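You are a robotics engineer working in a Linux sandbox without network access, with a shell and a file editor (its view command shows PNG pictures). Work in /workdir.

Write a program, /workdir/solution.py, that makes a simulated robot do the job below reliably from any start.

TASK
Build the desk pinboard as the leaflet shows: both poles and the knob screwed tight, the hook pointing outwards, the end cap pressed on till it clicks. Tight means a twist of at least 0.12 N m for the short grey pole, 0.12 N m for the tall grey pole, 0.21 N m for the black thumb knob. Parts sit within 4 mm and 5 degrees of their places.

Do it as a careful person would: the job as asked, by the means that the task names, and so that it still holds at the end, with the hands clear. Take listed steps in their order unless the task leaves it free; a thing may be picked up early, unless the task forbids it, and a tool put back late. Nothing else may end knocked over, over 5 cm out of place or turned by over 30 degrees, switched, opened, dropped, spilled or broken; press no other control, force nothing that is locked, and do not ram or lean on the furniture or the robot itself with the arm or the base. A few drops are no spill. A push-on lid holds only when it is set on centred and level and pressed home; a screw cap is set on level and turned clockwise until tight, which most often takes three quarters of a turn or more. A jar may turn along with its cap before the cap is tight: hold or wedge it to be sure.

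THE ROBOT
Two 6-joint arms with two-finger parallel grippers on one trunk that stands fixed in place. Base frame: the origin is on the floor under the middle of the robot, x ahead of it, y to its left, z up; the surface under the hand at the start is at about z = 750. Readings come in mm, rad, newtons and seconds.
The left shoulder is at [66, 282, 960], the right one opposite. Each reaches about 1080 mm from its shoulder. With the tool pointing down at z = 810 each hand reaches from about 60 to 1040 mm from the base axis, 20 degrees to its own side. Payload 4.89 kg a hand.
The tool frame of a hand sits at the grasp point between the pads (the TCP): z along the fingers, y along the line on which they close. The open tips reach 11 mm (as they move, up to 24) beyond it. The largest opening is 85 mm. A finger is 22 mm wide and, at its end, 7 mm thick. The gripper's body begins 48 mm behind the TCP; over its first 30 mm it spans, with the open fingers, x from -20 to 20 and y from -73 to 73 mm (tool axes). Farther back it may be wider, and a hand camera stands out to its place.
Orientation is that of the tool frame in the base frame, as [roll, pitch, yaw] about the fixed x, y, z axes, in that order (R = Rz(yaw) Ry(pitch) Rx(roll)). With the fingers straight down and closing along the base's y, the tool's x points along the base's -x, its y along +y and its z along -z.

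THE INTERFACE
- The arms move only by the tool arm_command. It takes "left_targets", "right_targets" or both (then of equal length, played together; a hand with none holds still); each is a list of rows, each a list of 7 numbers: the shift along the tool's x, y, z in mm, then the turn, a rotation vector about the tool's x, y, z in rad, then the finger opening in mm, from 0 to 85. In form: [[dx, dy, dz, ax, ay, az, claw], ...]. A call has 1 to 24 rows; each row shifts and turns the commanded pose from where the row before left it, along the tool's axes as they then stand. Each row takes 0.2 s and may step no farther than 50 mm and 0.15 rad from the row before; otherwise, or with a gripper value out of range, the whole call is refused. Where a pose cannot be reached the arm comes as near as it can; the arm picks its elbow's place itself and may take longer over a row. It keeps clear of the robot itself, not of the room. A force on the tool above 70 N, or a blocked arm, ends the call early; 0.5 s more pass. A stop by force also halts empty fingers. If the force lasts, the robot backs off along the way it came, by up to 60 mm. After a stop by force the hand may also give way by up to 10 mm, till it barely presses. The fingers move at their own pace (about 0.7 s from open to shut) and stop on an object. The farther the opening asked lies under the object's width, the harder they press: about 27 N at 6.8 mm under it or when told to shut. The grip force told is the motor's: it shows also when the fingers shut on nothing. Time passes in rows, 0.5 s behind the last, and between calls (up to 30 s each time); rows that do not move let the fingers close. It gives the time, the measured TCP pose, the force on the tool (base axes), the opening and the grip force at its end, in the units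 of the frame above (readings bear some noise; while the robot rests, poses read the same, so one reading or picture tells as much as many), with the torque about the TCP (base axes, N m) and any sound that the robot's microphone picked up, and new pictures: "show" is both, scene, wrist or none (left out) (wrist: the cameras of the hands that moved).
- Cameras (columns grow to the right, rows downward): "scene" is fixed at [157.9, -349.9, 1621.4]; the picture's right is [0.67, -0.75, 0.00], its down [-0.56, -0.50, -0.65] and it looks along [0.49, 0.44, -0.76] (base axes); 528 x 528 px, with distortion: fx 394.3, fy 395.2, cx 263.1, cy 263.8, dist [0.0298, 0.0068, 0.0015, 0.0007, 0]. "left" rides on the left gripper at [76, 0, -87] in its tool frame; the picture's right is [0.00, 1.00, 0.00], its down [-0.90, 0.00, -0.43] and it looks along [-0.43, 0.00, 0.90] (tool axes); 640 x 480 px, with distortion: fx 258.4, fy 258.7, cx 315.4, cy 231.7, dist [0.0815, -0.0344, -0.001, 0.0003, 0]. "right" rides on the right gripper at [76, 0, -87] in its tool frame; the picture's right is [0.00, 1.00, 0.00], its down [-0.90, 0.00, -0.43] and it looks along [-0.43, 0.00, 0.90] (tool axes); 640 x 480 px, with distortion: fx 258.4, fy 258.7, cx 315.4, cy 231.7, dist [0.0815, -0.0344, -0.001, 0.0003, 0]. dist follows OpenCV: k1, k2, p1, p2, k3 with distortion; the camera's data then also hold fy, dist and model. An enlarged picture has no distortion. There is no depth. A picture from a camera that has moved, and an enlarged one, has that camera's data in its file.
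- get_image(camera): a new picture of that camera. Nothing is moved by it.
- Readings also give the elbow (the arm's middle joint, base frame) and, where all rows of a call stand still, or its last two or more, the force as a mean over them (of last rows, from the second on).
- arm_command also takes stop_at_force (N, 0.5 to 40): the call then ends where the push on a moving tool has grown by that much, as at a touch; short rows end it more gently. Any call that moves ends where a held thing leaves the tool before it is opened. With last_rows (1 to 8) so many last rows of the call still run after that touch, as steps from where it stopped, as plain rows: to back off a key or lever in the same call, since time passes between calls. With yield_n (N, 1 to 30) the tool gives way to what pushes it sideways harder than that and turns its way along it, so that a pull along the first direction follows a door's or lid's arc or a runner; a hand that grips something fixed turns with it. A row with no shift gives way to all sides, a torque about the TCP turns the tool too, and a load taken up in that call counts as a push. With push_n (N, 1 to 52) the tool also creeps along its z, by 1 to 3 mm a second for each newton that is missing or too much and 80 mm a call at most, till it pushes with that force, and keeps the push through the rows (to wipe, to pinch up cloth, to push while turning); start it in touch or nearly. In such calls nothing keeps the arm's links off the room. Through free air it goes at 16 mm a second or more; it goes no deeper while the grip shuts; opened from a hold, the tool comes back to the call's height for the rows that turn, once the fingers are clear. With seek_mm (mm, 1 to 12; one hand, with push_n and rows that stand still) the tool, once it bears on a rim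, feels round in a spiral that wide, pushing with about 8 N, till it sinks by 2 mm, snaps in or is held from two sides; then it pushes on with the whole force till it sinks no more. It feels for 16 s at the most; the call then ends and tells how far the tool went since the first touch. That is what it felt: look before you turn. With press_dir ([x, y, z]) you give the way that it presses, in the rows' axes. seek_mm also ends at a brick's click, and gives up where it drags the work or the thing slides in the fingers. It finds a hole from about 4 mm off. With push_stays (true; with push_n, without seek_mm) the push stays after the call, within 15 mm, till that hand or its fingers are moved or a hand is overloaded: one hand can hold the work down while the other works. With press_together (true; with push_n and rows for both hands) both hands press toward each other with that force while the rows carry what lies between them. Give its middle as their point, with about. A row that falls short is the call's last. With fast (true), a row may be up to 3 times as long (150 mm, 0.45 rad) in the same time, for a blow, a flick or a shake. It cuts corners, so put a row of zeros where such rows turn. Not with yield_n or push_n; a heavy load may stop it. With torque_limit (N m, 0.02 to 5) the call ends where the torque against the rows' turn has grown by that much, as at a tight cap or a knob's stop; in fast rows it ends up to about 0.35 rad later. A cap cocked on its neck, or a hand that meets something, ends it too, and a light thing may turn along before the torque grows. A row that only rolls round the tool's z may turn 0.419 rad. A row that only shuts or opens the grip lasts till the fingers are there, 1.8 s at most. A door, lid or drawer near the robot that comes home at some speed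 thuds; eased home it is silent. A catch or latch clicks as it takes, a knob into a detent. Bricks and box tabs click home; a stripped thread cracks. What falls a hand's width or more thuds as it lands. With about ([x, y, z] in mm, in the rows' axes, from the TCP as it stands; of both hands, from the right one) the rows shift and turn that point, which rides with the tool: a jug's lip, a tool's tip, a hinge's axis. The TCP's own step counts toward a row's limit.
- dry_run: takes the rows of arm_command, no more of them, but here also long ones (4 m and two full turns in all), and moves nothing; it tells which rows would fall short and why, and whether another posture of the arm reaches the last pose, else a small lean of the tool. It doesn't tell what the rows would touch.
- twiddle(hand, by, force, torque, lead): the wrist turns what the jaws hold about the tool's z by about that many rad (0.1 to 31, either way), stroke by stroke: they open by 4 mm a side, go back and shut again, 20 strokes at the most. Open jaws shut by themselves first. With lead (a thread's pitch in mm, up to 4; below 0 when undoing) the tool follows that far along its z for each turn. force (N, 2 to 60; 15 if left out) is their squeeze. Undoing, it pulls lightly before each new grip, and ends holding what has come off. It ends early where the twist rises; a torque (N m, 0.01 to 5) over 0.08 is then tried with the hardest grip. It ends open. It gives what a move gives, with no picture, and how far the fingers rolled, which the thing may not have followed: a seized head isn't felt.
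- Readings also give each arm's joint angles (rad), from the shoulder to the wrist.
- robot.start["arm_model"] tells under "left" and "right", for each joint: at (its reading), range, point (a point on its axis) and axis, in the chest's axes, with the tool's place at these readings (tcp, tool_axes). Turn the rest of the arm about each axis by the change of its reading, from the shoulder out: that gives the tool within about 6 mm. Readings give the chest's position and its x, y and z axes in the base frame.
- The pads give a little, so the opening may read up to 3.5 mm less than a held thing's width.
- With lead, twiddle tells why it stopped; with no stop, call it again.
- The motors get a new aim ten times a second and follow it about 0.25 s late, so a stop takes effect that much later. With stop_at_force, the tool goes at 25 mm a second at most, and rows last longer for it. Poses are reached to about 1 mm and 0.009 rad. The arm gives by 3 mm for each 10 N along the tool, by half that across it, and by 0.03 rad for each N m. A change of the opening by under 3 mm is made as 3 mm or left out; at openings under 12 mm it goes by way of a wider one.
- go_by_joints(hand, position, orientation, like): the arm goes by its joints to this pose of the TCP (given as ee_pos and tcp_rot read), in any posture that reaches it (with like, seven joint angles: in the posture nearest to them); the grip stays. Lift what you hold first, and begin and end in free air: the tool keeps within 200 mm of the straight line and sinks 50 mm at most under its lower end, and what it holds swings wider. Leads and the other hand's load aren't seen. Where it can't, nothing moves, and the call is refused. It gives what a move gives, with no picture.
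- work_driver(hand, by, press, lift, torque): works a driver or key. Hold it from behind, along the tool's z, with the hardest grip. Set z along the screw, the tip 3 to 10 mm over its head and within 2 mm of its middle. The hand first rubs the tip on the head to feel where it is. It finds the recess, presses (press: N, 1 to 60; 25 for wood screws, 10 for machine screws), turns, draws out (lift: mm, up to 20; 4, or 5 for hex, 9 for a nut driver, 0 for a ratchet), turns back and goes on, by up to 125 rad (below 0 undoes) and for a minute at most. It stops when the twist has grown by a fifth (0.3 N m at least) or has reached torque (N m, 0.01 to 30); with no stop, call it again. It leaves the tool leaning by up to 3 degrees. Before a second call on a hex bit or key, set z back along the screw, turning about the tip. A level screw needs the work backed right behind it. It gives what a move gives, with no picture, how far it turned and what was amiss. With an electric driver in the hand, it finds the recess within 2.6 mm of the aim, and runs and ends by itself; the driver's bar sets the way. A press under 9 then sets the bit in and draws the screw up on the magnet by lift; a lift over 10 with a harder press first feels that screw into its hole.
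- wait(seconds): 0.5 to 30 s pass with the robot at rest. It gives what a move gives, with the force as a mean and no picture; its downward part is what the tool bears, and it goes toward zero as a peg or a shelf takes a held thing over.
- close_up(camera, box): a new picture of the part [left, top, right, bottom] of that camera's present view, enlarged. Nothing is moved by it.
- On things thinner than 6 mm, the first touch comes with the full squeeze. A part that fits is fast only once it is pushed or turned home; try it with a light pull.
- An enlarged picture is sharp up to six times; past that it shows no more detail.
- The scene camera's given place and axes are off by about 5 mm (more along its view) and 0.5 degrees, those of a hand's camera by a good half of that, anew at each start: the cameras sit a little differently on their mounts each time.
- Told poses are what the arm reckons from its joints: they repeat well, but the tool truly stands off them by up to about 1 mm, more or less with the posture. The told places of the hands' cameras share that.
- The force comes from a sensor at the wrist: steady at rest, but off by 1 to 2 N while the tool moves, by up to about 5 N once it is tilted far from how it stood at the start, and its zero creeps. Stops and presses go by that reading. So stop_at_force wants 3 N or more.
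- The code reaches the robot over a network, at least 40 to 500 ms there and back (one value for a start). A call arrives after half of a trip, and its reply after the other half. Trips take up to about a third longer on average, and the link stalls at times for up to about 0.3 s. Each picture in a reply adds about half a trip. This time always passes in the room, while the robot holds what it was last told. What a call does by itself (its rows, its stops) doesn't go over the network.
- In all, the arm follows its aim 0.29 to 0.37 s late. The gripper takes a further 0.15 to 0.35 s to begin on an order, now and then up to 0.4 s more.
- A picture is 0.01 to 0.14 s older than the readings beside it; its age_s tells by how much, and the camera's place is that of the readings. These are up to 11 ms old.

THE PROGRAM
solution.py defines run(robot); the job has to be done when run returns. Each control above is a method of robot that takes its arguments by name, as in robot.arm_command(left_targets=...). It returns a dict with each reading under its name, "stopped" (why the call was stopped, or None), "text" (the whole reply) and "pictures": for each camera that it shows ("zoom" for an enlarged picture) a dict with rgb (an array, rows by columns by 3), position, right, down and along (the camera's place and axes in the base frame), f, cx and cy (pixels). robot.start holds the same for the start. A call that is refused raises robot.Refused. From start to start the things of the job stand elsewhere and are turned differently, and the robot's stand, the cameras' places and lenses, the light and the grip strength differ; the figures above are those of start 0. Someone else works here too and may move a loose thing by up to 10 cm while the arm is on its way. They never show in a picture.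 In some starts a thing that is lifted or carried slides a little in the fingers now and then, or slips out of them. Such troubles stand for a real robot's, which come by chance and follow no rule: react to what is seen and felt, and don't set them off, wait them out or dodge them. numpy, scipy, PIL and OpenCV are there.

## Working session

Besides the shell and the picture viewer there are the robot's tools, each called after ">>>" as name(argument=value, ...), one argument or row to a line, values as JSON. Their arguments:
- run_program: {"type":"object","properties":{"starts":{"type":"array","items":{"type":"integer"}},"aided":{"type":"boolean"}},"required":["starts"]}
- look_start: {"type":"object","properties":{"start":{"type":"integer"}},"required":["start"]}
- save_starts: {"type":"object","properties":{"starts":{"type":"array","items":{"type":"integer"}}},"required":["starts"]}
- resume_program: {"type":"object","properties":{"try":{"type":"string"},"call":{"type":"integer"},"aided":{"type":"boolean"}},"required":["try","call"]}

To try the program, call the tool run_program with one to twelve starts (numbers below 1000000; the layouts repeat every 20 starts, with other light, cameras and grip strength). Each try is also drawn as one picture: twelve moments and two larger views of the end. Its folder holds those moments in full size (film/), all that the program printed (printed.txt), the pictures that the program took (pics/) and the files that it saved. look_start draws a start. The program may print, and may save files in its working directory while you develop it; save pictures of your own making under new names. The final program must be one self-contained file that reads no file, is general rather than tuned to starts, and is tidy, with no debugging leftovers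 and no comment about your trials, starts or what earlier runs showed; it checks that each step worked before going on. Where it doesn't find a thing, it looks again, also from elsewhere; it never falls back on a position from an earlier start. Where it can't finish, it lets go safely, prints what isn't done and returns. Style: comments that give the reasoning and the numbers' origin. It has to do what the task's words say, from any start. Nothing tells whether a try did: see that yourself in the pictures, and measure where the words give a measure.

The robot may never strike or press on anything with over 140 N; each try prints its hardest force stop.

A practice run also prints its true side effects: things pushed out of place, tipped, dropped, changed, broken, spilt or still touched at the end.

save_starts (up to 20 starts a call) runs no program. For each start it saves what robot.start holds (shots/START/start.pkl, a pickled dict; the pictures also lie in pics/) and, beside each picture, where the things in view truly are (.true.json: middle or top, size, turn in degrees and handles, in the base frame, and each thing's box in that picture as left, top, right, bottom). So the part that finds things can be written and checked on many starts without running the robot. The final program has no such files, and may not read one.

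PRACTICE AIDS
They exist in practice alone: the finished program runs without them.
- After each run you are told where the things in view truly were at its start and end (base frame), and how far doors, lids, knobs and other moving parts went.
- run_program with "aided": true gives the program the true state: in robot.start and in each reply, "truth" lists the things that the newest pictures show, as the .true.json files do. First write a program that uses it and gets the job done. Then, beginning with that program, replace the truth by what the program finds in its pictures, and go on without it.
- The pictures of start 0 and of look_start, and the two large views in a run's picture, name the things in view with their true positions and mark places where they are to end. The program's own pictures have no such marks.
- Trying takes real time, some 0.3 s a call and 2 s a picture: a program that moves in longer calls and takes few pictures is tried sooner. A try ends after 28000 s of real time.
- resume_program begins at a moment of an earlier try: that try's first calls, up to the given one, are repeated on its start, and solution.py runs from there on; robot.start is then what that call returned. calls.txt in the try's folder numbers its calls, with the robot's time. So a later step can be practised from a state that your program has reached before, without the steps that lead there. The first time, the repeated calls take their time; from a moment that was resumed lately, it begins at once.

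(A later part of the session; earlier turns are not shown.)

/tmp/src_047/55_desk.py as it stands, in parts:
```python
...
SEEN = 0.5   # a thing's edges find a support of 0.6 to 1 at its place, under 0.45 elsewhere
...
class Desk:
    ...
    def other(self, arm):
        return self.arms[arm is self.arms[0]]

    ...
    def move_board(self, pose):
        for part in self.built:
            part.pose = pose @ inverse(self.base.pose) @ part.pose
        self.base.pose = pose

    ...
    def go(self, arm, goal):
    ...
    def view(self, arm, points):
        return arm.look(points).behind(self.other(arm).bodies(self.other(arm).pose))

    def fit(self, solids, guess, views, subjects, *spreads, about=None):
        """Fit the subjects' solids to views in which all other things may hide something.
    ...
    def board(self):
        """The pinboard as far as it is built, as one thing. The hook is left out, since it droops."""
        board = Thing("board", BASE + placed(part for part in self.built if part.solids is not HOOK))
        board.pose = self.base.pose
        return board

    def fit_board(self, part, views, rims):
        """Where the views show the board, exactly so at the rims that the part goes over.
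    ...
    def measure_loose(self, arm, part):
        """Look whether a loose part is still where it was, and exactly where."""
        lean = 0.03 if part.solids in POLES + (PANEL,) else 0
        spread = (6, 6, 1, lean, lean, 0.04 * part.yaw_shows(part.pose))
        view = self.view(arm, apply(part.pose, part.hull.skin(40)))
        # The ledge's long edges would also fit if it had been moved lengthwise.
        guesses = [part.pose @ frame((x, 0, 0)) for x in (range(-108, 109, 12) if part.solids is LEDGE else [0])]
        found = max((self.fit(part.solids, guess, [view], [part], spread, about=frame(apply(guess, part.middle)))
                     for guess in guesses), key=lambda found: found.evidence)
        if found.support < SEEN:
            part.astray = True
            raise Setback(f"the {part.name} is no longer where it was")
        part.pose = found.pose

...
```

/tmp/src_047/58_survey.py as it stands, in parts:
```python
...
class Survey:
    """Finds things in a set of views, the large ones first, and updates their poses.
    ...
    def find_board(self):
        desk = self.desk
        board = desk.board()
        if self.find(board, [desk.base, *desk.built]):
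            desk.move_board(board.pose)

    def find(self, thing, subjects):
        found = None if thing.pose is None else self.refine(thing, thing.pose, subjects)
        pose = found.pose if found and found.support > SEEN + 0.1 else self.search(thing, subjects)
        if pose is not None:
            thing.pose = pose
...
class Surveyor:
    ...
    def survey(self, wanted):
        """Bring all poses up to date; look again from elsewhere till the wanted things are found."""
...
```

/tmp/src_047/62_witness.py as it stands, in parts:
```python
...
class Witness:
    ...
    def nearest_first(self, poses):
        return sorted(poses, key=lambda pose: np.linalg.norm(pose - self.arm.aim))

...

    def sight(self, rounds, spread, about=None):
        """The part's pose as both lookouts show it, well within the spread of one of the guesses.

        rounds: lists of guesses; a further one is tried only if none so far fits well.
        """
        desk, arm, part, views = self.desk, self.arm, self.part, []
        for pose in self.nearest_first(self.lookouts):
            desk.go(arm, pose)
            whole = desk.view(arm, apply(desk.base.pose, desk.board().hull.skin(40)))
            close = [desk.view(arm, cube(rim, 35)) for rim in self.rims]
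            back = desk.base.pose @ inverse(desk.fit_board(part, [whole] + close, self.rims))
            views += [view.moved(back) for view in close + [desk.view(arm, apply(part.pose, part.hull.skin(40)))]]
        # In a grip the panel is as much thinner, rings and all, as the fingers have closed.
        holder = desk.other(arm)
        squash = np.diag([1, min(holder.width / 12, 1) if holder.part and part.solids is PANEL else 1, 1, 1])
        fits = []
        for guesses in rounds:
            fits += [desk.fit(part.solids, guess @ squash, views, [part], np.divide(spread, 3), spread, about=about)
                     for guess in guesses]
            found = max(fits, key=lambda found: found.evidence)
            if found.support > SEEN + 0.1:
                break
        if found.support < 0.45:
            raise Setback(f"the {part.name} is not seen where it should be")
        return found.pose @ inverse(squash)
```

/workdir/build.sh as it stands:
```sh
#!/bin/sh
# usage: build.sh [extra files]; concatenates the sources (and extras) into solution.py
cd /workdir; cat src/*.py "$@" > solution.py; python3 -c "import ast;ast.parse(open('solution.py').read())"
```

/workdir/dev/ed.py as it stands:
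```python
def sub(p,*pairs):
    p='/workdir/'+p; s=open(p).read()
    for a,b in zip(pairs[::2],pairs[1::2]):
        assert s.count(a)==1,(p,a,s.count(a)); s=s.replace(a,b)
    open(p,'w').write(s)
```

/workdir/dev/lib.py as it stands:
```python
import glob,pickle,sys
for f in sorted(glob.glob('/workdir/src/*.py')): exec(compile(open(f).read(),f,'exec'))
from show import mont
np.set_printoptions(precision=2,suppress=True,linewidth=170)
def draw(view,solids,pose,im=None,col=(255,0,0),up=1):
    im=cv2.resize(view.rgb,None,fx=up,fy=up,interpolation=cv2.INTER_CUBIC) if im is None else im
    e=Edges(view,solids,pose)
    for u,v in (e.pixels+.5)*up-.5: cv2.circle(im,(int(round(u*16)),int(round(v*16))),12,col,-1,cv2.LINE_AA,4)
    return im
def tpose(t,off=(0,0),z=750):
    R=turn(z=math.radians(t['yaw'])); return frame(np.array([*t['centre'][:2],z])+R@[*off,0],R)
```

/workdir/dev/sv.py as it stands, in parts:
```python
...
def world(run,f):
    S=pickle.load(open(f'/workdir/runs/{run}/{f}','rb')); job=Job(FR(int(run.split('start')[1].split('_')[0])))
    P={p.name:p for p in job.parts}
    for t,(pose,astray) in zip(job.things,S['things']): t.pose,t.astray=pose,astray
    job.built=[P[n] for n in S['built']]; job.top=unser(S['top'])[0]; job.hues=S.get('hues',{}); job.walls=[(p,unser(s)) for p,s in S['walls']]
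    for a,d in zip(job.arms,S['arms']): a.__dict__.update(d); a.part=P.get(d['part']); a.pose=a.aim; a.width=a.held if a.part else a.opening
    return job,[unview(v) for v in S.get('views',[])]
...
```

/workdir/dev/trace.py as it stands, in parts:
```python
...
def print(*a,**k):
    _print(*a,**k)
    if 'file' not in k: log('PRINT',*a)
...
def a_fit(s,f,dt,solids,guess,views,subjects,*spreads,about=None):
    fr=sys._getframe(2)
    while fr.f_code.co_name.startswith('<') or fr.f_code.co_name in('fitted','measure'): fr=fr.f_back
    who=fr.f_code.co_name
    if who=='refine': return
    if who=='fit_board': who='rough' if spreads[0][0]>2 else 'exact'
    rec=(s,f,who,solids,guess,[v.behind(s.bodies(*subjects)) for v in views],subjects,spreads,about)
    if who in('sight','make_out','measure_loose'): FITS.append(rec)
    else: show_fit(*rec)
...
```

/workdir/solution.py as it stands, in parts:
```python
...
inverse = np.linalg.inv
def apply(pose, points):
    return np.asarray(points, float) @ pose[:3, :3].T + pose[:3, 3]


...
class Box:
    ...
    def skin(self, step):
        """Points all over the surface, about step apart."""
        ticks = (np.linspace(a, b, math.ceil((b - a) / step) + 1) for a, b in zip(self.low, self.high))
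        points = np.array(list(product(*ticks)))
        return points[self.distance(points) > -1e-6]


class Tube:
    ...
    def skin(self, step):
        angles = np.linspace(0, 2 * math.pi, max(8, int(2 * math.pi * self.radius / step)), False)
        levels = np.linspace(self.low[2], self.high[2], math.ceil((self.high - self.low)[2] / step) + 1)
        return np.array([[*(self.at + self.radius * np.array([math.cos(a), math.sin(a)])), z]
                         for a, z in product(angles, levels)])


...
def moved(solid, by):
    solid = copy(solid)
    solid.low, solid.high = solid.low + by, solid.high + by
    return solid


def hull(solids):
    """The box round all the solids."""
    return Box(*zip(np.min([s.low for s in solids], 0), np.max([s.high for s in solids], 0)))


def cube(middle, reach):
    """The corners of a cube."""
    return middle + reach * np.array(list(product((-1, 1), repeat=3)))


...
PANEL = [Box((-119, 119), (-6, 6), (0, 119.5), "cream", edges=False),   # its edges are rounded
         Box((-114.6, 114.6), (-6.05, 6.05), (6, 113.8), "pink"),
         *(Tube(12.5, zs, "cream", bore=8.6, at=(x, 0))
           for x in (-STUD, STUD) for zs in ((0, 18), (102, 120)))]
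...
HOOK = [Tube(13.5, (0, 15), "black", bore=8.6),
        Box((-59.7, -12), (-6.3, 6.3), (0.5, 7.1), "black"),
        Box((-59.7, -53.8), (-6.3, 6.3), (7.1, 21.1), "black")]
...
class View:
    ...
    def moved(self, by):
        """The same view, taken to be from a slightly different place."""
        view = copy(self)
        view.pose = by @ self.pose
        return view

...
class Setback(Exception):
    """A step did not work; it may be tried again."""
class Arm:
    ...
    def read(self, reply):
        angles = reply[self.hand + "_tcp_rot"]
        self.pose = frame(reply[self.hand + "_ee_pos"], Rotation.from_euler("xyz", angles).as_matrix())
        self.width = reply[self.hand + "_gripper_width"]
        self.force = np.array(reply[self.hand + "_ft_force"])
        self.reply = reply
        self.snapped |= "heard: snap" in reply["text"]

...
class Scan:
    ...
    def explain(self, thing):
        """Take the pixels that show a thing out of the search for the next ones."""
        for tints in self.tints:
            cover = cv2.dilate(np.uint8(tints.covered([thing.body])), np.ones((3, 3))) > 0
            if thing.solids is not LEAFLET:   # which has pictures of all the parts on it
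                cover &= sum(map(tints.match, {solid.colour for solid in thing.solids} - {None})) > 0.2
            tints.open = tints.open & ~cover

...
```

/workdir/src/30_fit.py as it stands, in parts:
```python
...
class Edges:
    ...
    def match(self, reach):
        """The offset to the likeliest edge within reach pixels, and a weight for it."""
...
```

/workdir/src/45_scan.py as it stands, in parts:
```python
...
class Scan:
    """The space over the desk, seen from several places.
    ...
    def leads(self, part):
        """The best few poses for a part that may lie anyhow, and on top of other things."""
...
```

View /workdir/pics/a.png

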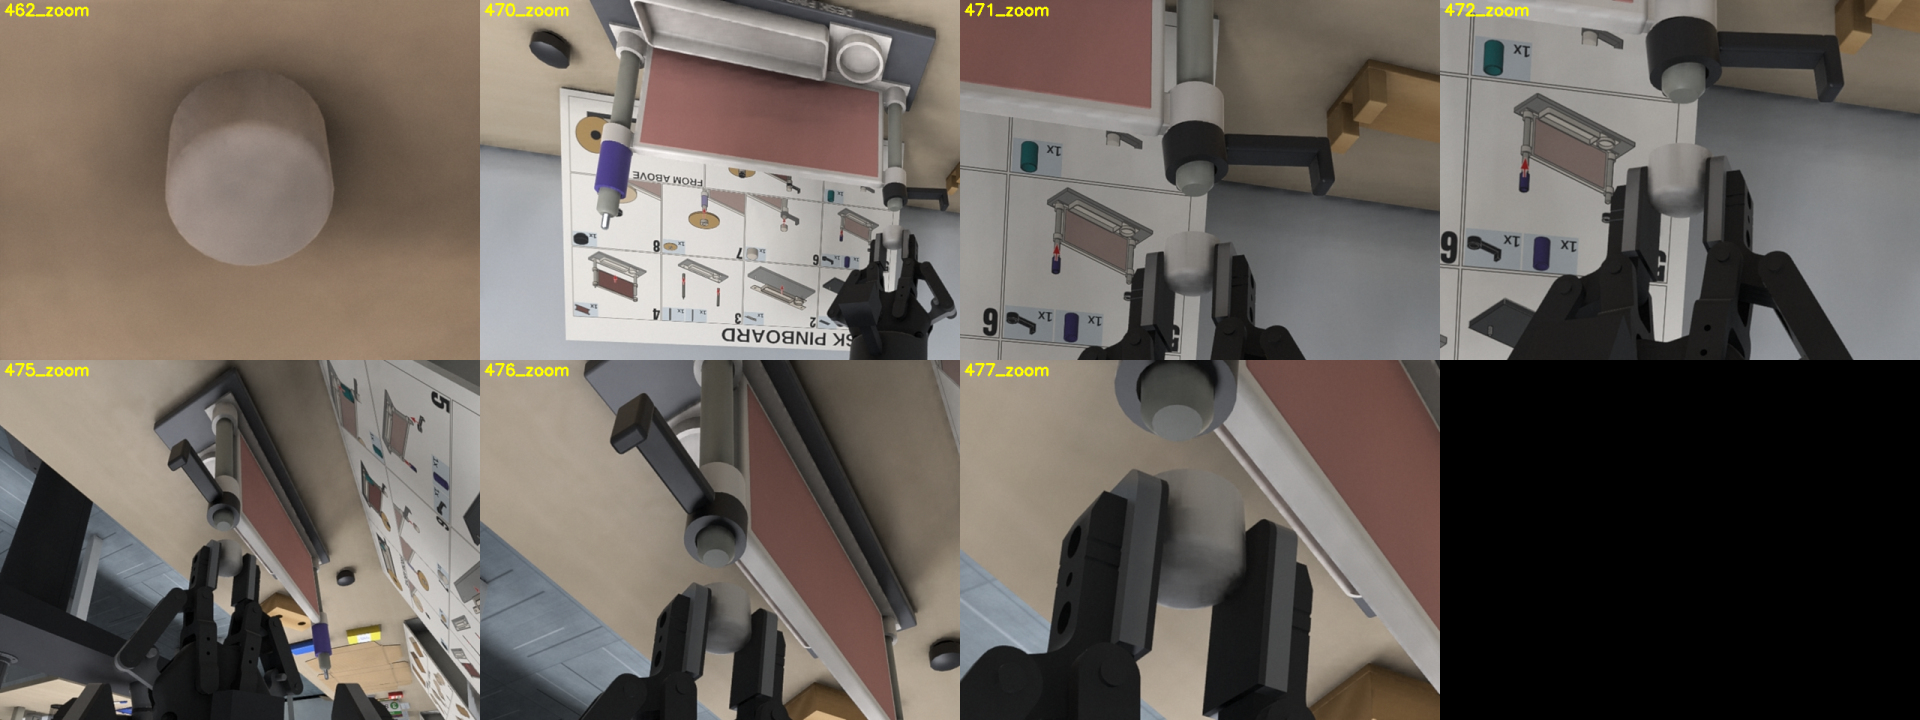

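```bash
cd /workdir && python - <<'EOF'
import glob,re,collections
S=collections.defaultdict(list)
for f in glob.glob('runs/03[678]_*/log.txt')+glob.glob('runs/042_*/log.txt'):
    for l in open(f):
        m=re.match(r'\s+fit v\d+ (\S+) sup (\S+)',l)
        if m: S[m[1]].append(float(m[2]))
import numpy as np
for k in sorted(S):
    if 'sight' in k or 'rough' in k or 'loose' in k:
        v=np.sort(S[k]); print(f'{k:28s} n{len(v):4d} median {np.median(v):.2f} lowest',v[:8])
EOF
python - <<'EOF'
# pecks per part in the plain runs: a weigh followed by a feel-down
import glob
for run in sorted(glob.glob('/workdir/runs/04[789]_start*')):
    L=[l.split() for l in open(run+'/calls.txt')]
    k=[l[3] for l in L]
    t=[int(float(L[i][1])) for i in range(2,len(L)-2) if k[i]=='wait' and k[i-1]=='arm_command' and k[i-2]=='close_up' and k[i+1]=='arm_command']
    print(run[-3:],len(t),t)
EOF
```

```text
cup_loose_part               n  19 median 0.94 lowest [0.9  0.91 0.93 0.93 0.93 0.94 0.94 0.94]
cup_rough_board              n 130 median 0.79 lowest [0.64 0.67 0.68 0.69 0.69 0.7  0.7  0.7 ]
cup_sight_part               n  65 median 0.78 lowest [0.48 0.63 0.63 0.64 0.64 0.66 0.67 0.67]
endcap_loose_part            n  19 median 0.86 lowest [0.8  0.81 0.82 0.83 0.84 0.85 0.85 0.86]
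endcap_rough_board           n  98 median 0.80 lowest [0.66 0.68 0.69 0.7  0.71 0.71 0.71 0.74]
endcap_sight_part            n  49 median 0.70 lowest [0.48 0.51 0.52 0.54 0.54 0.55 0.56 0.6 ]
hook_loose_part              n  23 median 0.88 lowest [0.75 0.76 0.76 0.79 0.81 0.83 0.84 0.86]
hook_rough_board             n  78 median 0.80 lowest [0.69 0.7  0.72 0.72 0.73 0.74 0.74 0.75]
hook_sight_part              n  39 median 0.79 lowest [0.66 0.7  0.73 0.73 0.75 0.75 0.75 0.76]
knob_loose_part              n  19 median 0.88 lowest [0.04 0.83 0.83 0.85 0.85 0.86 0.86 0.88]
knob_rough_board             n  84 median 0.84 lowest [0.74 0.74 0.75 0.78 0.78 0.78 0.79 0.79]
knob_sight_part              n  42 median 0.83 lowest [0.63 0.63 0.71 0.75 0.75 0.75 0.76 0.76]
ledge_loose_part             n  57 median 0.86 lowest [0.77 0.77 0.78 0.79 0.79 0.8  0.8  0.81]
ledge_rough_board            n 158 median 0.86 lowest [0.52 0.66 0.66 0.67 0.68 0.68 0.68 0.71]
ledge_sight_part             n  79 median 0.74 lowest [0.56 0.56 0.58 0.58 0.59 0.59 0.6  0.6 ]
panel_loose_part             n  36 median 0.86 lowest [0.68 0.72 0.75 0.78 0.78 0.79 0.79 0.81]
panel_rough_board            n 266 median 0.80 lowest [0.55 0.59 0.61 0.63 0.63 0.64 0.65 0.65]
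panel_sight_part             n  71 median 0.84 lowest [0.7  0.71 0.73 0.76 0.76 0.77 0.77 0.79]
shelf_loose_part             n  22 median 0.88 lowest [0.86 0.86 0.86 0.87 0.87 0.87 0.87 0.88]
shelf_rough_board            n  78 median 0.82 lowest [0.54 0.64 0.67 0.68 0.68 0.69 0.7  0.73]
shelf_sight_part             n  39 median 0.87 lowest [0.56 0.58 0.65 0.65 0.7  0.72 0.74 0.75]
shortpole_loose_part         n  23 median 0.76 lowest [0.65 0.71 0.71 0.72 0.73 0.74 0.74 0.75]
shortpole_rough_board        n 104 median 0.84 lowest [0.69 0.72 0.72 0.72 0.72 0.73 0.73 0.73]
shortpole_sight_part         n  52 median 0.81 lowest [0.7  0.72 0.74 0.75 0.75 0.76 0.76 0.77]
spacer_loose_part            n  20 median 0.92 lowest [0.09 0.88 0.9  0.91 0.91 0.92 0.92 0.92]
spacer_rough_board           n  80 median 0.80 lowest [0.66 0.72 0.73 0.73 0.74 0.74 0.75 0.75]
spacer_sight_part            n  40 median 0.91 lowest [0.76 0.84 0.85 0.88 0.88 0.89 0.89 0.9 ]
start_loose_part             n   5 median 0.93 lowest [0.92 0.93 0.93 0.97 0.97]
tallpole_loose_part          n  23 median 0.69 lowest [0.62 0.62 0.64 0.64 0.65 0.66 0.66 0.67]
tallpole_rough_board         n 138 median 0.81 lowest [0.68 0.69 0.71 0.71 0.71 0.71 0.71 0.72]
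tallpole_sight_part          n  69 median 0.80 lowest [0.7  0.72 0.73 0.75 0.75 0.76 0.76 0.76]
208 9 [209, 312, 579, 1078, 1189, 1289, 1413, 1514, 1811]
209 9 [192, 287, 539, 1064, 1161, 1270, 1396, 1491, 1768]
214 14 [195, 260, 383, 436, 463, 550, 777, 810, 1237, 1330, 1414, 1521, 1598, 1878]
215 9 [271, 356, 596, 1025, 1125, 1214, 1326, 1413, 1717]
217 10 [168, 247, 445, 878, 961, 1055, 1157, 1233, 1253, 1506]
219 9 [179, 260, 463, 901, 995, 1088, 1262, 1339, 1623]
200 9 [164, 244, 447, 906, 995, 1084, 1193, 1273, 1538]
201 9 [197, 297, 524, 1038, 1143, 1269, 1395, 1491, 1851]
202 11 [191, 230, 264, 354, 623, 1108, 1213, 1333, 1447, 1536, 1807]
203 10 [184, 277, 509, 544, 1019, 1132, 1231, 1351, 1444, 1720]
204 9 [217, 310, 548, 967, 1067, 1162, 1283, 1387, 1658]
205 9 [184, 284, 498, 962, 1058, 1230, 1352, 1437, 1713]
206 10 [749, 842, 1080, 1496, 1586, 1706, 1822, 1904, 1925, 2186]
207 9 [213, 327, 622, 1096, 1216, 1335, 1471, 1567, 1850]
210 14 [279, 326, 375, 410, 521, 748, 799, 842, 1693, 1801, 1899, 2021, 2122, 2416]
211 7 [252, 333, 540, 967, 1063, 1161, 1269]
212 9 [443, 531, 754, 1151, 1249, 1341, 1449, 1527, 1781]
213 9 [202, 288, 523, 945, 1033, 1203, 1310, 1392, 1772]
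```

```bash
cd /workdir && PYTHONPATH=dev python - <<'EOF'
from ed import sub
sub('src/55_desk.py',
'''        # The ledge's long edges would also fit if it had been moved lengthwise.
''','''        # The ledge's long edges also fit if it has been moved lengthwise, with a support of about 0.6.
''',
'''for guess in guesses), key=lambda found: found.evidence)
        if found.support < SEEN:
            part.astray''','''for guess in guesses), key=lambda found: (found.support - 0.6) * found.count)
        if found.support < SEEN:
            part.astray''')
sub('src/58_survey.py',
'''            desk.move_board(board.pose)

''','''            desk.move_board(board.pose)
        for part in desk.built:
            if part.solids is HOOK:   # it is not in the board's model, and as black as the knob
                self.scan.explain(part)

''')
s=open('src/62_witness.py').read()
i=s.index('    def sight(self')
s=s[:i]+'''    def board_views(self):
        """Views of the rims and the part from both lookouts, each placed by the board as it shows it."""
        desk, arm, part, views = self.desk, self.arm, self.part, []
        for pose in self.nearest_first(self.lookouts):
            desk.go(arm, pose)
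            whole = desk.view(arm, apply(desk.base.pose, desk.board().hull.skin(40)))
            close = [desk.view(arm, cube(rim, 35)) for rim in self.rims]
            back = desk.base.pose @ inverse(desk.fit_board(part, [whole] + close, self.rims))
            views += [view.moved(back) for view in close + [desk.view(arm, apply(part.pose, part.hull.skin(40)))]]
        return views

    def locate(self, views, rounds, spread, about):
        desk, part, holder = self.desk, self.part, self.desk.other(self.arm)
        # In a grip the panel is as much thinner, rings and all, as the fingers have closed.
        squash = np.diag([1, min(holder.width / 12, 1) if holder.part and part.solids is PANEL else 1, 1, 1])
        fits = []
        for guesses in rounds:
            fits += [desk.fit(part.solids, guess @ squash, views, [part], np.divide(spread, 3), spread, about=about)
                     for guess in guesses]
            found = max(fits, key=lambda found: found.evidence)
            if found.support > SEEN + 0.1:
                break
        if found.support < 0.45:
            raise Setback(f"the {part.name} is not seen where it should be")
        return found.pose @ inverse(squash)

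    def sight(self, rounds, spread, about=None):
        """The part's pose as both lookouts show it, well within the spread of one of the guesses.

        rounds: lists of guesses; a further one is tried only if none so far fits well.
        """
        try:
            return self.locate(self.board_views(), rounds, spread, about)
        except Setback:
            self.arm.refused += self.lookouts   # the next look is taken from elsewhere
            raise
'''
open('src/62_witness.py','w').write(s)
sub('dev/trace.py',"    if who=='refine': return\n","    if who=='refine': return\n    if who=='locate': who='sight'\n")
EOF
./build.sh && python dev/undef.py solution.py; diff /tmp/plain_047.py solution.py; cat dev/sv.py; ls runs/042_start130/*.pkl runs/042_start127/*.pkl| head -60
```

```text
unused {'run'}
unused methods []
long lines []
1483c1483
<         # The ledge's long edges would also fit if it had been moved lengthwise.
---
>         # The ledge's long edges also fit if it has been moved lengthwise, with a support of about 0.6.
1486c1486
<                      for guess in guesses), key=lambda found: found.evidence)
---
>                      for guess in guesses), key=lambda found: (found.support - 0.6) * found.count)
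1545a1546,1548
>         for part in desk.built:
>             if part.solids is HOOK:   # it is not in the board's model, and as black as the knob
>                 self.scan.explain(part)
1782,1786c1785,1786
<     def sight(self, rounds, spread, about=None):
<         """The part's pose as both lookouts show it, well within the spread of one of the guesses.
< 
<         rounds: lists of guesses; a further one is tried only if none so far fits well.
<         """
---
>     def board_views(self):
>         """Views of the rims and the part from both lookouts, each placed by the board as it shows it."""
1793a1794,1797
>         return views
> 
>     def locate(self, views, rounds, spread, about):
>         desk, part, holder = self.desk, self.part, self.desk.other(self.arm)
1795d1798
<         holder = desk.other(arm)
1806a1810,1820
> 
>     def sight(self, rounds, spread, about=None):
>         """The part's pose as both lookouts show it, well within the spread of one of the guesses.
> 
>         rounds: lists of guesses; a further one is tried only if none so far fits well.
>         """
>         try:
>             return self.locate(self.board_views(), rounds, spread, about)
>         except Setback:
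>             self.arm.refused += self.lookouts   # the next look is taken from elsewhere
>             raise
# sv.py RUN IDX [names]  : replay a dumped survey, verbose for the named things
from ld import *
from sd import FR
import time,re
def unview(v):
    o=object.__new__(View); o.rgb=cv2.imdecode(v['png'],-1); o.hand=v.get('hand') or ('left' if v['told'][1,3]>0 else 'right'); o.f=v['f']; o.centre=v['centre']; o.told=v['told']; o.pose=v['pose']; o.screens=[(p,unser(s)) for p,s in v['screens']]; o._slopes={}; return o
def world(run,f):
    S=pickle.load(open(f'/workdir/runs/{run}/{f}','rb')); job=Job(FR(int(run.split('start')[1].split('_')[0])))
    P={p.name:p for p in job.parts}
    for t,(pose,astray) in zip(job.things,S['things']): t.pose,t.astray=pose,astray
    job.built=[P[n] for n in S['built']]; job.top=unser(S['top'])[0]; job.hues=S.get('hues',{}); job.walls=[(p,unser(s)) for p,s in S['walls']]
    for a,d in zip(job.arms,S['arms']): a.__dict__.update(d); a.part=P.get(d['part']); a.pose=a.aim; a.width=a.held if a.part else a.opening
    return job,[unview(v) for v in S.get('views',[])]
if __name__=='__main__':
    job,V=world(sys.argv[1],f'survey{int(sys.argv[2]):03d}.pkl'); WANT=sys.argv[3].split(',') if len(sys.argv)>3 else []
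    _r=Survey.refine; last={}
    def refine(s,t,g,u):
        f=_r(s,t,g,u)
        if t.name in WANT:
            judge=s.scan.judge(t); col=lambda P:judge(P[None],ring_points(t,raised(P,-750)))[0]
            print('  ',t.name,g[:3,3].round(),round(math.degrees(heading(g))),f'col {col(g):.2f} -> ',ps(f.pose),f'{f.support:.2f} n{f.count} col {col(f.pose):.2f}'); last.setdefault(t,(f.pose,t.solids))
        return f
    Survey.refine=refine
    t0=time.time(); S=Survey(job,V,job.things); print('missing',[t.name for t in job.things if t not in S.found],f'{time.time()-t0:.0f}s')
    ims=[]
    for v in V:
        im=v.rgb.copy()
        for P,So in [t.body for t in S.found]: im=draw(v,So,P,im,(0,255,0))
        for t,(P,So) in last.items(): im=draw(v,So,P,im)
        ims.append(im)
    mont(ims,3,sc=.75)
runs/042_start127/f026_ledge_make_out_part.pkl
runs/042_start127/f137_panel_make_out_part.pkl
runs/042_start127/f201_hook_make_out_part.pkl
runs/042_start127/f203_hook_make_out_part.pkl
runs/042_start127/f206_hook_make_out_part.pkl
runs/042_start127/f209_hook_make_out_part.pkl
runs/042_start127/stand204.pkl
runs/042_start127/state_cup.pkl
runs/042_start127/state_endcap.pkl
runs/042_start127/state_hook.pkl
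runs/042_start127/state_knob.pkl
runs/042_start127/state_ledge.pkl
runs/042_start127/state_panel.pkl
runs/042_start127/state_shelf.pkl
runs/042_start127/state_shortpole.pkl
runs/042_start127/state_spacer.pkl
runs/042_start127/state_tallpole.pkl
runs/042_start127/survey001.pkl
runs/042_start127/survey005.pkl
runs/042_start127/survey017.pkl
runs/042_start127/survey128.pkl
runs/042_start127/survey192.pkl
runs/042_start130/f025_ledge_make_out_part.pkl
runs/042_start130/f180_panel_make_out_part.pkl
runs/042_start130/f282_shelf_make_out_part.pkl
runs/042_start130/f295_shelf_rough_board.pkl
runs/042_start130/f297_shelf_exact_board.pkl
runs/042_start130/state_cup.pkl
runs/042_start130/state_endcap.pkl
runs/042_start130/state_hook.pkl
runs/042_start130/state_knob.pkl
runs/042_start130/state_ledge.pkl
runs/042_start130/state_panel.pkl
runs/042_start130/state_shelf.pkl
runs/042_start130/state_shortpole.pkl
runs/042_start130/state_spacer.pkl
runs/042_start130/state_tallpole.pkl
runs/042_start130/survey001.pkl
runs/042_start130/survey005.pkl
runs/042_start130/survey016.pkl
runs/042_start130/survey171.pkl
runs/042_start130/survey273.pkl
```

```bash
cd /workdir && head -12 dev/ld.py; cat > dev/t_hook.py <<'EOF'
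from sv import *
import glob
for run,f in [('042_start130','survey273.pkl')]+[(p.split('/')[-2],p.split('/')[-1]) for p in sorted(glob.glob('/workdir/runs/03[78]_*/survey[12]*.pkl'))][:8]:
    job,V=world(run,f)
    P={p.name:p for p in job.parts}
    if P['hook'] not in job.built or P['knob'] in job.built: continue
    for skip in (True,False):
        real=Scan.explain
        if skip: Scan.explain=lambda s,t: None if t.solids is HOOK else real(s,t)
        S=Survey(job,V,job.things); Scan.explain=real
        hook=apply(P['hook'].pose,P['hook'].middle)
        print(run,f,'old' if skip else 'new','knob found',P['knob'] in S.found,'lead distances from hook',[round(float(np.linalg.norm(apply(p,P['knob'].middle)-hook))) for p in S.scan.leads(P['knob'])],flush=True)
EOF
cd dev && timeout 550 python t_hook.py
```

```text
from lib import *
def unser(L):
    out=[]
    for n,d in L:
        o=object.__new__(globals()[n]); o.__dict__.update(d); out.append(o)
    return out
def load(run,n):
    f=glob.glob(f'/workdir/runs/{run}/f{n:03d}_*.pkl')[0]; d=pickle.load(open(f,'rb'))
    vs=[]
    for v in d['views']:
        o=object.__new__(View); o.rgb=cv2.imdecode(v['png'],-1); o.f=v['f']; o.centre=v['centre']; o.told=v['told']; o.pose=v['pose']; o.screens=[(p,unser(s)) for p,s in v['screens']]; o._slopes={}
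        vs.append(o)
042_start130 survey273.pkl old knob found True lead distances from hook [321, 459, 499, 523, 27]
042_start130 survey273.pkl new knob found True lead distances from hook [321, 459, 494, 528, 287]
037_start98 survey190.pkl old knob found True lead distances from hook [664, 695, 19, 665, 722]
037_start98 survey190.pkl new knob found True lead distances from hook [664, 695, 660, 722, 240]
037_start99 survey166.pkl old knob found True lead distances from hook [210, 19, 133, 753, 731]
037_start99 survey166.pkl new knob found True lead distances from hook [210, 753, 731, 520, 205]
038_start121 survey235.pkl old knob found False lead distances from hook [491, 137, 19, 509, 115]
038_start121 survey235.pkl new knob found False lead distances from hook [491, 137, 509, 779, 205]
038_start124 survey164.pkl old knob found True lead distances from hook [35, 746, 718, 693, 275]
038_start124 survey164.pkl new knob found True lead distances from hook [746, 718, 694, 279, 409]
038_start124 survey175.pkl old knob found True lead distances from hook [35, 764, 729, 698, 277]
038_start124 survey175.pkl new knob found True lead distances from hook [764, 729, 698, 270, 416]
038_start124 survey186.pkl old knob found True lead distances from hook [35, 765, 729, 697, 102]
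038_start124 survey186.pkl new knob found True lead distances from hook [765, 729, 698, 272, 678]
038_start124 survey197.pkl old knob found True lead distances from hook [37, 765, 729, 697, 276]
038_start124 survey197.pkl new knob found True lead distances from hook [765, 729, 697, 270, 416]
```

```bash
cd /workdir && ./build.sh && cp solution.py /tmp/plain_050.py && rm -rf /tmp/src_050 && cp -r src /tmp/src_050 && tail -12 solution.py
```

```text
def run(robot):
    job = Job(robot)
    try:
        job.build()
        print("The pinboard is built.")
    except (Setback, robot.Refused) as trouble:
        missing = ", ".join(part.name for part in job.to_do()) or "the hook's aim"
        print(f"Giving up, as {trouble}. Not done: {missing}.")
    finally:
        job.finish()
```

>>> run_program(
  starts=[216,218,226,230,231,234],
)

```text
start 216: the program ran to its end; ended at 1824 s after 611 calls; force stops 0; side effects: none; picture: runs/050_start216/film.png
truly, at the start (base frame, mm): pinboard base middle [757.0, 154.0, 765.0], turned -87.0 degrees; pen ledge middle [622.0, 141.0, 760.0], turned -95.0 degrees; pink felt panel middle [886.0, 455.0, 816.0], turned -89.0 degrees; headset hook middle [645.0, 622.0, 761.0], turned 22.0 degrees; purple spacer middle [598.0, -310.0, 772.0], turned 112.0 degrees; small maple shelf middle [688.0, 470.0, 761.0], turned -116.0 degrees; teal pen cup middle [784.0, 638.0, 781.0], turned -112.0 degrees; short grey pole middle [742.0, -132.0, 828.0], turned -119.0 degrees; tall grey pole middle [711.0, -188.0, 857.0], turned -119.0 degrees; cream end cap middle [709.0, -320.0, 760.0], turned -1.0 degrees; black thumb knob middle [690.0, -53.0, 760.0], turned -19.0 degrees; panel rest middle [886.0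, 455.0, 764.0], turned -89.0 degrees; pole block middle [727.0, -160.0, 768.0], turned -119.0 degrees; pinboard leaflet middle [904.0, 44.0, 895.0], turned -89.0 degrees
truly, at the end (base frame, mm): pinboard base middle [757.0, 154.0, 765.0], turned -87.0 degrees; pen ledge middle [754.0, 154.0, 774.0], turned -87.0 degrees; pink felt panel middle [780.0, 155.0, 828.0], turned 93.0 degrees; headset hook middle [772.0, 313.0, 898.0], turned -86.0 degrees; purple spacer middle [787.0, 20.0, 910.0], turned 117.0 degrees; small maple shelf middle [787.0, 20.0, 944.0], turned -142.0 degrees; teal pen cup middle [735.0, 241.0, 799.0], turned 175.0 degrees; short grey pole middle [773.0, 290.0, 840.0], turned -44.0 degrees; tall grey pole middle [786.0, 20.0, 869.0], turned -113.0 degrees; cream end cap middle [773.0, 290.0, 914.0], turned 63.0 degrees; black thumb knob middle [786.0, 20.0, 966.0], turned -19.0 degrees
truly, parts that move: brown kit box lid turns from 90 (shut) to 0 (open) degrees: 0 at the start, 0 to 0 on the way, 0 at the end; brown kit box lid flap turns from 90 (shut) to 0 (open) degrees: 0 at the start, 0 to 0 on the way, 0 at the end; brown kit box left lid wing turns from 90 (shut) to 0 (open) degrees: 0 at the start, 0 to 0 on the way, 0 at the end
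The pinboard is built.

start 218: the program ran to its end; ended at 1761 s after 641 calls; force stops 0; side effects: none; picture: runs/050_start218/film.png
truly, at the start (base frame, mm): pinboard base middle [735.0, 113.0, 765.0], turned -95.0 degrees; pen ledge middle [587.0, 135.0, 760.0], turned -94.0 degrees; pink felt panel middle [867.0, 421.0, 816.0], turned -98.0 degrees; headset hook middle [742.0, 505.0, 761.0], turned -103.0 degrees; purple spacer middle [716.0, -120.0, 772.0], turned 167.0 degrees; small maple shelf middle [595.0, 497.0, 761.0], turned -28.0 degrees; teal pen cup middle [765.0, 610.0, 781.0], turned -66.0 degrees; short grey pole middle [774.0, -200.0, 828.0], turned -106.0 degrees; tall grey pole middle [756.0, -262.0, 857.0], turned -106.0 degrees; cream end cap middle [641.0, -118.0, 760.0], turned -19.0 degrees; black thumb knob middle [593.0, -190.0, 760.0], turned 170.0 degrees; pole block middle [765.0, -231.0, 768.0], turned -106.0 degrees; board wiper middle [610.0, -385.0, 760.0], turned 4.0 degrees; yellow card pack middle [750.0, -385.0, 760.0], turned -6.0 degrees; pinboard leaflet middle [909.0, 40.0, 895.0], turned -90.0 degrees; brown kit box lid flap middle [690.0, -482.0, 751.0], turned to 0.0 degrees (shut 90.0, open 0.0)
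truly, at the end (base frame, mm): pinboard base middle [736.0, 113.0, 765.0], turned -95.0 degrees; pen ledge middle [733.0, 113.0, 774.0], turned -95.0 degrees; pink felt panel middle [758.0, 111.0, 828.0], turned 85.0 degrees; headset hook middle [772.0, 268.0, 898.0], turned -94.0 degrees; purple spacer middle [746.0, -23.0, 910.0], turned 173.0 degrees; small maple shelf middle [747.0, -23.0, 944.0], turned -70.0 degrees; teal pen cup middle [725.0, 202.0, 799.0], turned -143.0 degrees; short grey pole middle [770.0, 246.0, 840.0], turned -68.0 degrees; tall grey pole middle [747.0, -23.0, 869.0], turned -92.0 degrees; cream end cap middle [770.0, 246.0, 914.0], turned 5.0 degrees; black thumb knob middle [747.0, -23.0, 966.0], turned 171.0 degrees
truly, parts that move: brown kit box lid flap turns from 90 (shut) to 0 (open) degrees: 0 at the start, 0 to 0 on the way, 0 at the end; brown kit box lid turns from 90 (shut) to 0 (open) degrees: 0 at the start, 0 to 0 on the way, 0 at the end
Setback: the end cap is no longer where it was
The pinboard is built.

start 226: the program ran to its end; ended at 2048 s after 763 calls; force stops 0; side effects: none; picture: runs/050_start226/film.png
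truly, at the start (base frame, mm): pinboard base middle [712.0, 50.0, 765.0], turned -90.0 degrees; pen ledge middle [578.0, 48.0, 760.0], turned 96.0 degrees; pink felt panel middle [853.0, 366.0, 816.0], turned -72.0 degrees; headset hook middle [723.0, 323.0, 761.0], turned -151.0 degrees; purple spacer middle [803.0, 0.0, 772.0], turned -37.0 degrees; small maple shelf middle [690.0, 435.0, 761.0], turned -1.0 degrees; teal pen cup middle [621.0, 295.0, 781.0], turned 83.0 degrees; short grey pole middle [781.0, -305.0, 828.0], turned -93.0 degrees; tall grey pole middle [778.0, -369.0, 857.0], turned -93.0 degrees; cream end cap middle [713.0, -159.0, 760.0], turned 71.0 degrees; black thumb knob middle [714.0, -212.0, 760.0], turned -16.0 degrees; pole block middle [779.0, -337.0, 768.0], turned -93.0 degrees; pinboard leaflet middle [909.0, -60.0, 895.0], turned -90.0 degrees; board wiper middle [610.0, -485.0, 760.0], turned 4.0 degrees
truly, at the end (base frame, mm): pinboard base middle [712.0, 50.0, 765.0], turned -90.0 degrees; pen ledge middle [710.0, 50.0, 774.0], turned -90.0 degrees; pink felt panel middle [735.0, 50.0, 828.0], turned -90.0 degrees; headset hook middle [735.0, 209.0, 898.0], turned -89.0 degrees; purple spacer middle [736.0, -85.0, 910.0], turned -67.0 degrees; small maple shelf middle [736.0, -86.0, 944.0], turned -97.0 degrees; teal pen cup middle [695.0, 137.0, 799.0], turned 80.0 degrees; short grey pole middle [735.0, 185.0, 840.0], turned -18.0 degrees; tall grey pole middle [735.0, -85.0, 869.0], turned -83.0 degrees; cream end cap middle [735.0, 185.0, 914.0], turned 103.0 degrees; black thumb knob middle [735.0, -85.0, 966.0], turned -56.0 degrees
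truly, parts that move: brown kit box lid turns from 90 (shut) to 0 (open) degrees: 0 at the start, 0 to 0 on the way, 0 at the end; brown kit box lid flap turns from 90 (shut) to 0 (open) degrees: 0 at the start, 0 to 0 on the way, 0 at the end
Setback: the end cap is no longer where it was
Setback: the shelf has slipped out of its grip
The pinboard is built.

start 230: the program ran to its end; ended at 1684 s after 592 calls; force stops 0; side effects: none; picture: runs/050_start230/film.png
truly, at the start (base frame, mm): pinboard base middle [657.0, 74.0, 765.0], turned 95.0 degrees; pen ledge middle [528.0, -14.0, 760.0], turned 90.0 degrees; pink felt panel middle [773.0, 333.0, 816.0], turned -99.0 degrees; headset hook middle [680.0, 354.0, 761.0], turned -100.0 degrees; purple spacer middle [636.0, -419.0, 772.0], turned 179.0 degrees; small maple shelf middle [540.0, 368.0, 761.0], turned -164.0 degrees; teal pen cup middle [536.0, 523.0, 781.0], turned -11.0 degrees; short grey pole middle [702.0, -279.0, 828.0], turned -100.0 degrees; tall grey pole middle [692.0, -342.0, 857.0], turned -100.0 degrees; cream end cap middle [630.0, -201.0, 760.0], turned 61.0 degrees; black thumb knob middle [737.0, -188.0, 760.0], turned 82.0 degrees; panel rest middle [773.0, 333.0, 764.0], turned -99.0 degrees; pinboard leaflet middle [845.0, -50.0, 895.0], turned -89.0 degrees; pole block middle [697.0, -311.0, 768.0], turned -100.0 degrees
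truly, at the end (base frame, mm): pinboard base middle [657.0, 74.0, 765.0], turned 95.0 degrees; pen ledge middle [661.0, 75.0, 774.0], turned 95.0 degrees; pink felt panel middle [634.0, 72.0, 828.0], turned 95.0 degrees; headset hook middle [648.0, -86.0, 898.0], turned 95.0 degrees; purple spacer middle [622.0, 206.0, 910.0], turned -141.0 degrees; small maple shelf middle [622.0, 206.0, 944.0], turned 172.0 degrees; teal pen cup middle [683.0, -12.0, 799.0], turned 68.0 degrees; short grey pole middle [646.0, -63.0, 840.0], turned -117.0 degrees; tall grey pole middle [622.0, 206.0, 869.0], turned -64.0 degrees; cream end cap middle [646.0, -63.0, 914.0], turned 69.0 degrees; black thumb knob middle [622.0, 206.0, 966.0], turned 77.0 degrees
truly, parts that move: brown kit box lid flap turns from 90 (shut) to 0 (open) degrees: 0 at the start, 0 to 0 on the way, 0 at the end; brown kit box lid turns from 90 (shut) to 0 (open) degrees: 0 at the start, 0 to 0 on the way, 0 at the end
The pinboard is built.

start 231: the program ran to its end; ended at 1719 s after 648 calls; force stops 0; side effects: none; picture: runs/050_start231/film.png
truly, at the start (base frame, mm): pinboard base middle [682.0, -31.0, 765.0], turned 85.0 degrees; pen ledge middle [539.0, 31.0, 760.0], turned -91.0 degrees; pink felt panel middle [663.0, 297.0, 816.0], turned -76.0 degrees; headset hook middle [868.0, 200.0, 761.0], turned 93.0 degrees; purple spacer middle [488.0, -275.0, 772.0], turned -99.0 degrees; small maple shelf middle [522.0, 415.0, 761.0], turned -24.0 degrees; teal pen cup middle [774.0, 501.0, 781.0], turned 26.0 degrees; short grey pole middle [688.0, -263.0, 828.0], turned -80.0 degrees; tall grey pole middle [699.0, -326.0, 857.0], turned -80.0 degrees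; cream end cap middle [575.0, -327.0, 760.0], turned -76.0 degrees; black thumb knob middle [557.0, -175.0, 760.0], turned -45.0 degrees; pole block middle [694.0, -294.0, 768.0], turned -80.0 degrees; board wiper middle [560.0, -485.0, 760.0], turned 4.0 degrees; pinboard leaflet middle [835.0, -135.0, 895.0], turned -88.0 degrees; yellow card pack middle [700.0, -485.0, 760.0], turned -6.0 degrees; panel rest middle [663.0, 297.0, 764.0], turned -76.0 degrees
truly, at the end (base frame, mm): pinboard base middle [682.0, -31.0, 765.0], turned 85.0 degrees; pen ledge middle [684.0, -32.0, 774.0], turned 85.0 degrees; pink felt panel middle [659.0, -29.0, 828.0], turned -95.0 degrees; headset hook middle [644.0, -187.0, 898.0], turned 84.0 degrees; purple spacer middle [672.0, 105.0, 910.0], turned -59.0 degrees; small maple shelf middle [671.0, 105.0, 944.0], turned -55.0 degrees; teal pen cup middle [691.0, -120.0, 799.0], turned -144.0 degrees; short grey pole middle [647.0, -164.0, 840.0], turned -38.0 degrees; tall grey pole middle [671.0, 105.0, 869.0], turned -60.0 degrees; cream end cap middle [647.0, -164.0, 914.0], turned -63.0 degrees; black thumb knob middle [671.0, 105.0, 966.0], turned -55.0 degrees
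truly, parts that move: brown kit box lid flap turns from 90 (shut) to 0 (open) degrees: 0 at the start, 0 to 0 on the way, 0 at the end; brown kit box lid turns from 90 (shut) to 0 (open) degrees: 0 at the start, 0 to 0 on the way, 0 at the end
The pinboard is built.

start 234: the program ran to its end; ended at 1938 s after 801 calls; force stops 0; side effects: none; picture: runs/050_start234/film.png
truly, at the start (base frame, mm): pinboard base middle [650.0, 14.0, 765.0], turned -95.0 degrees; pen ledge middle [516.0, 41.0, 760.0], turned -95.0 degrees; pink felt panel middle [810.0, 328.0, 816.0], turned -85.0 degrees; headset hook middle [673.0, 331.0, 761.0], turned 68.0 degrees; purple spacer middle [478.0, -261.0, 772.0], turned -15.0 degrees; small maple shelf middle [540.0, 376.0, 761.0], turned 8.0 degrees; teal pen cup middle [571.0, 483.0, 781.0], turned 4.0 degrees; short grey pole middle [632.0, -249.0, 828.0], turned -76.0 degrees; tall grey pole middle [648.0, -311.0, 857.0], turned -76.0 degrees; cream end cap middle [661.0, -391.0, 760.0], turned -147.0 degrees; black thumb knob middle [530.0, -173.0, 760.0], turned 81.0 degrees; pole block middle [640.0, -280.0, 768.0], turned -76.0 degrees; pinboard leaflet middle [838.0, -79.0, 895.0], turned -92.0 degrees; yellow card pack middle [700.0, -485.0, 760.0], turned -6.0 degrees; board wiper middle [560.0, -485.0, 760.0], turned 4.0 degrees; panel rest middle [810.0, 328.0, 764.0], turned -85.0 degrees
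truly, at the end (base frame, mm): pinboard base middle [649.0, 14.0, 765.0], turned -95.0 degrees; pen ledge middle [646.0, 15.0, 774.0], turned -95.0 degrees; pink felt panel middle [673.0, 12.0, 828.0], turned -95.0 degrees; headset hook middle [685.0, 170.0, 898.0], turned -95.0 degrees; purple spacer middle [661.0, -122.0, 910.0], turned -3.0 degrees; small maple shelf middle [662.0, -123.0, 944.0], turned -57.0 degrees; teal pen cup middle [639.0, 104.0, 799.0], turned -56.0 degrees; short grey pole middle [684.0, 147.0, 840.0], turned -8.0 degrees; tall grey pole middle [661.0, -123.0, 869.0], turned -69.0 degrees; cream end cap middle [684.0, 147.0, 914.0], turned -78.0 degrees; black thumb knob middle [661.0, -123.0, 966.0], turned 56.0 degrees
truly, parts that move: brown kit box lid flap turns from 90 (shut) to 0 (open) degrees: 0 at the start, 0 to 0 on the way, 0 at the end; brown kit box lid turns from 90 (shut) to 0 (open) degrees: 0 at the start, 0 to 0 on the way, 0 at the end
Setback: the hook has slipped out of its grip
The pinboard is built.
```

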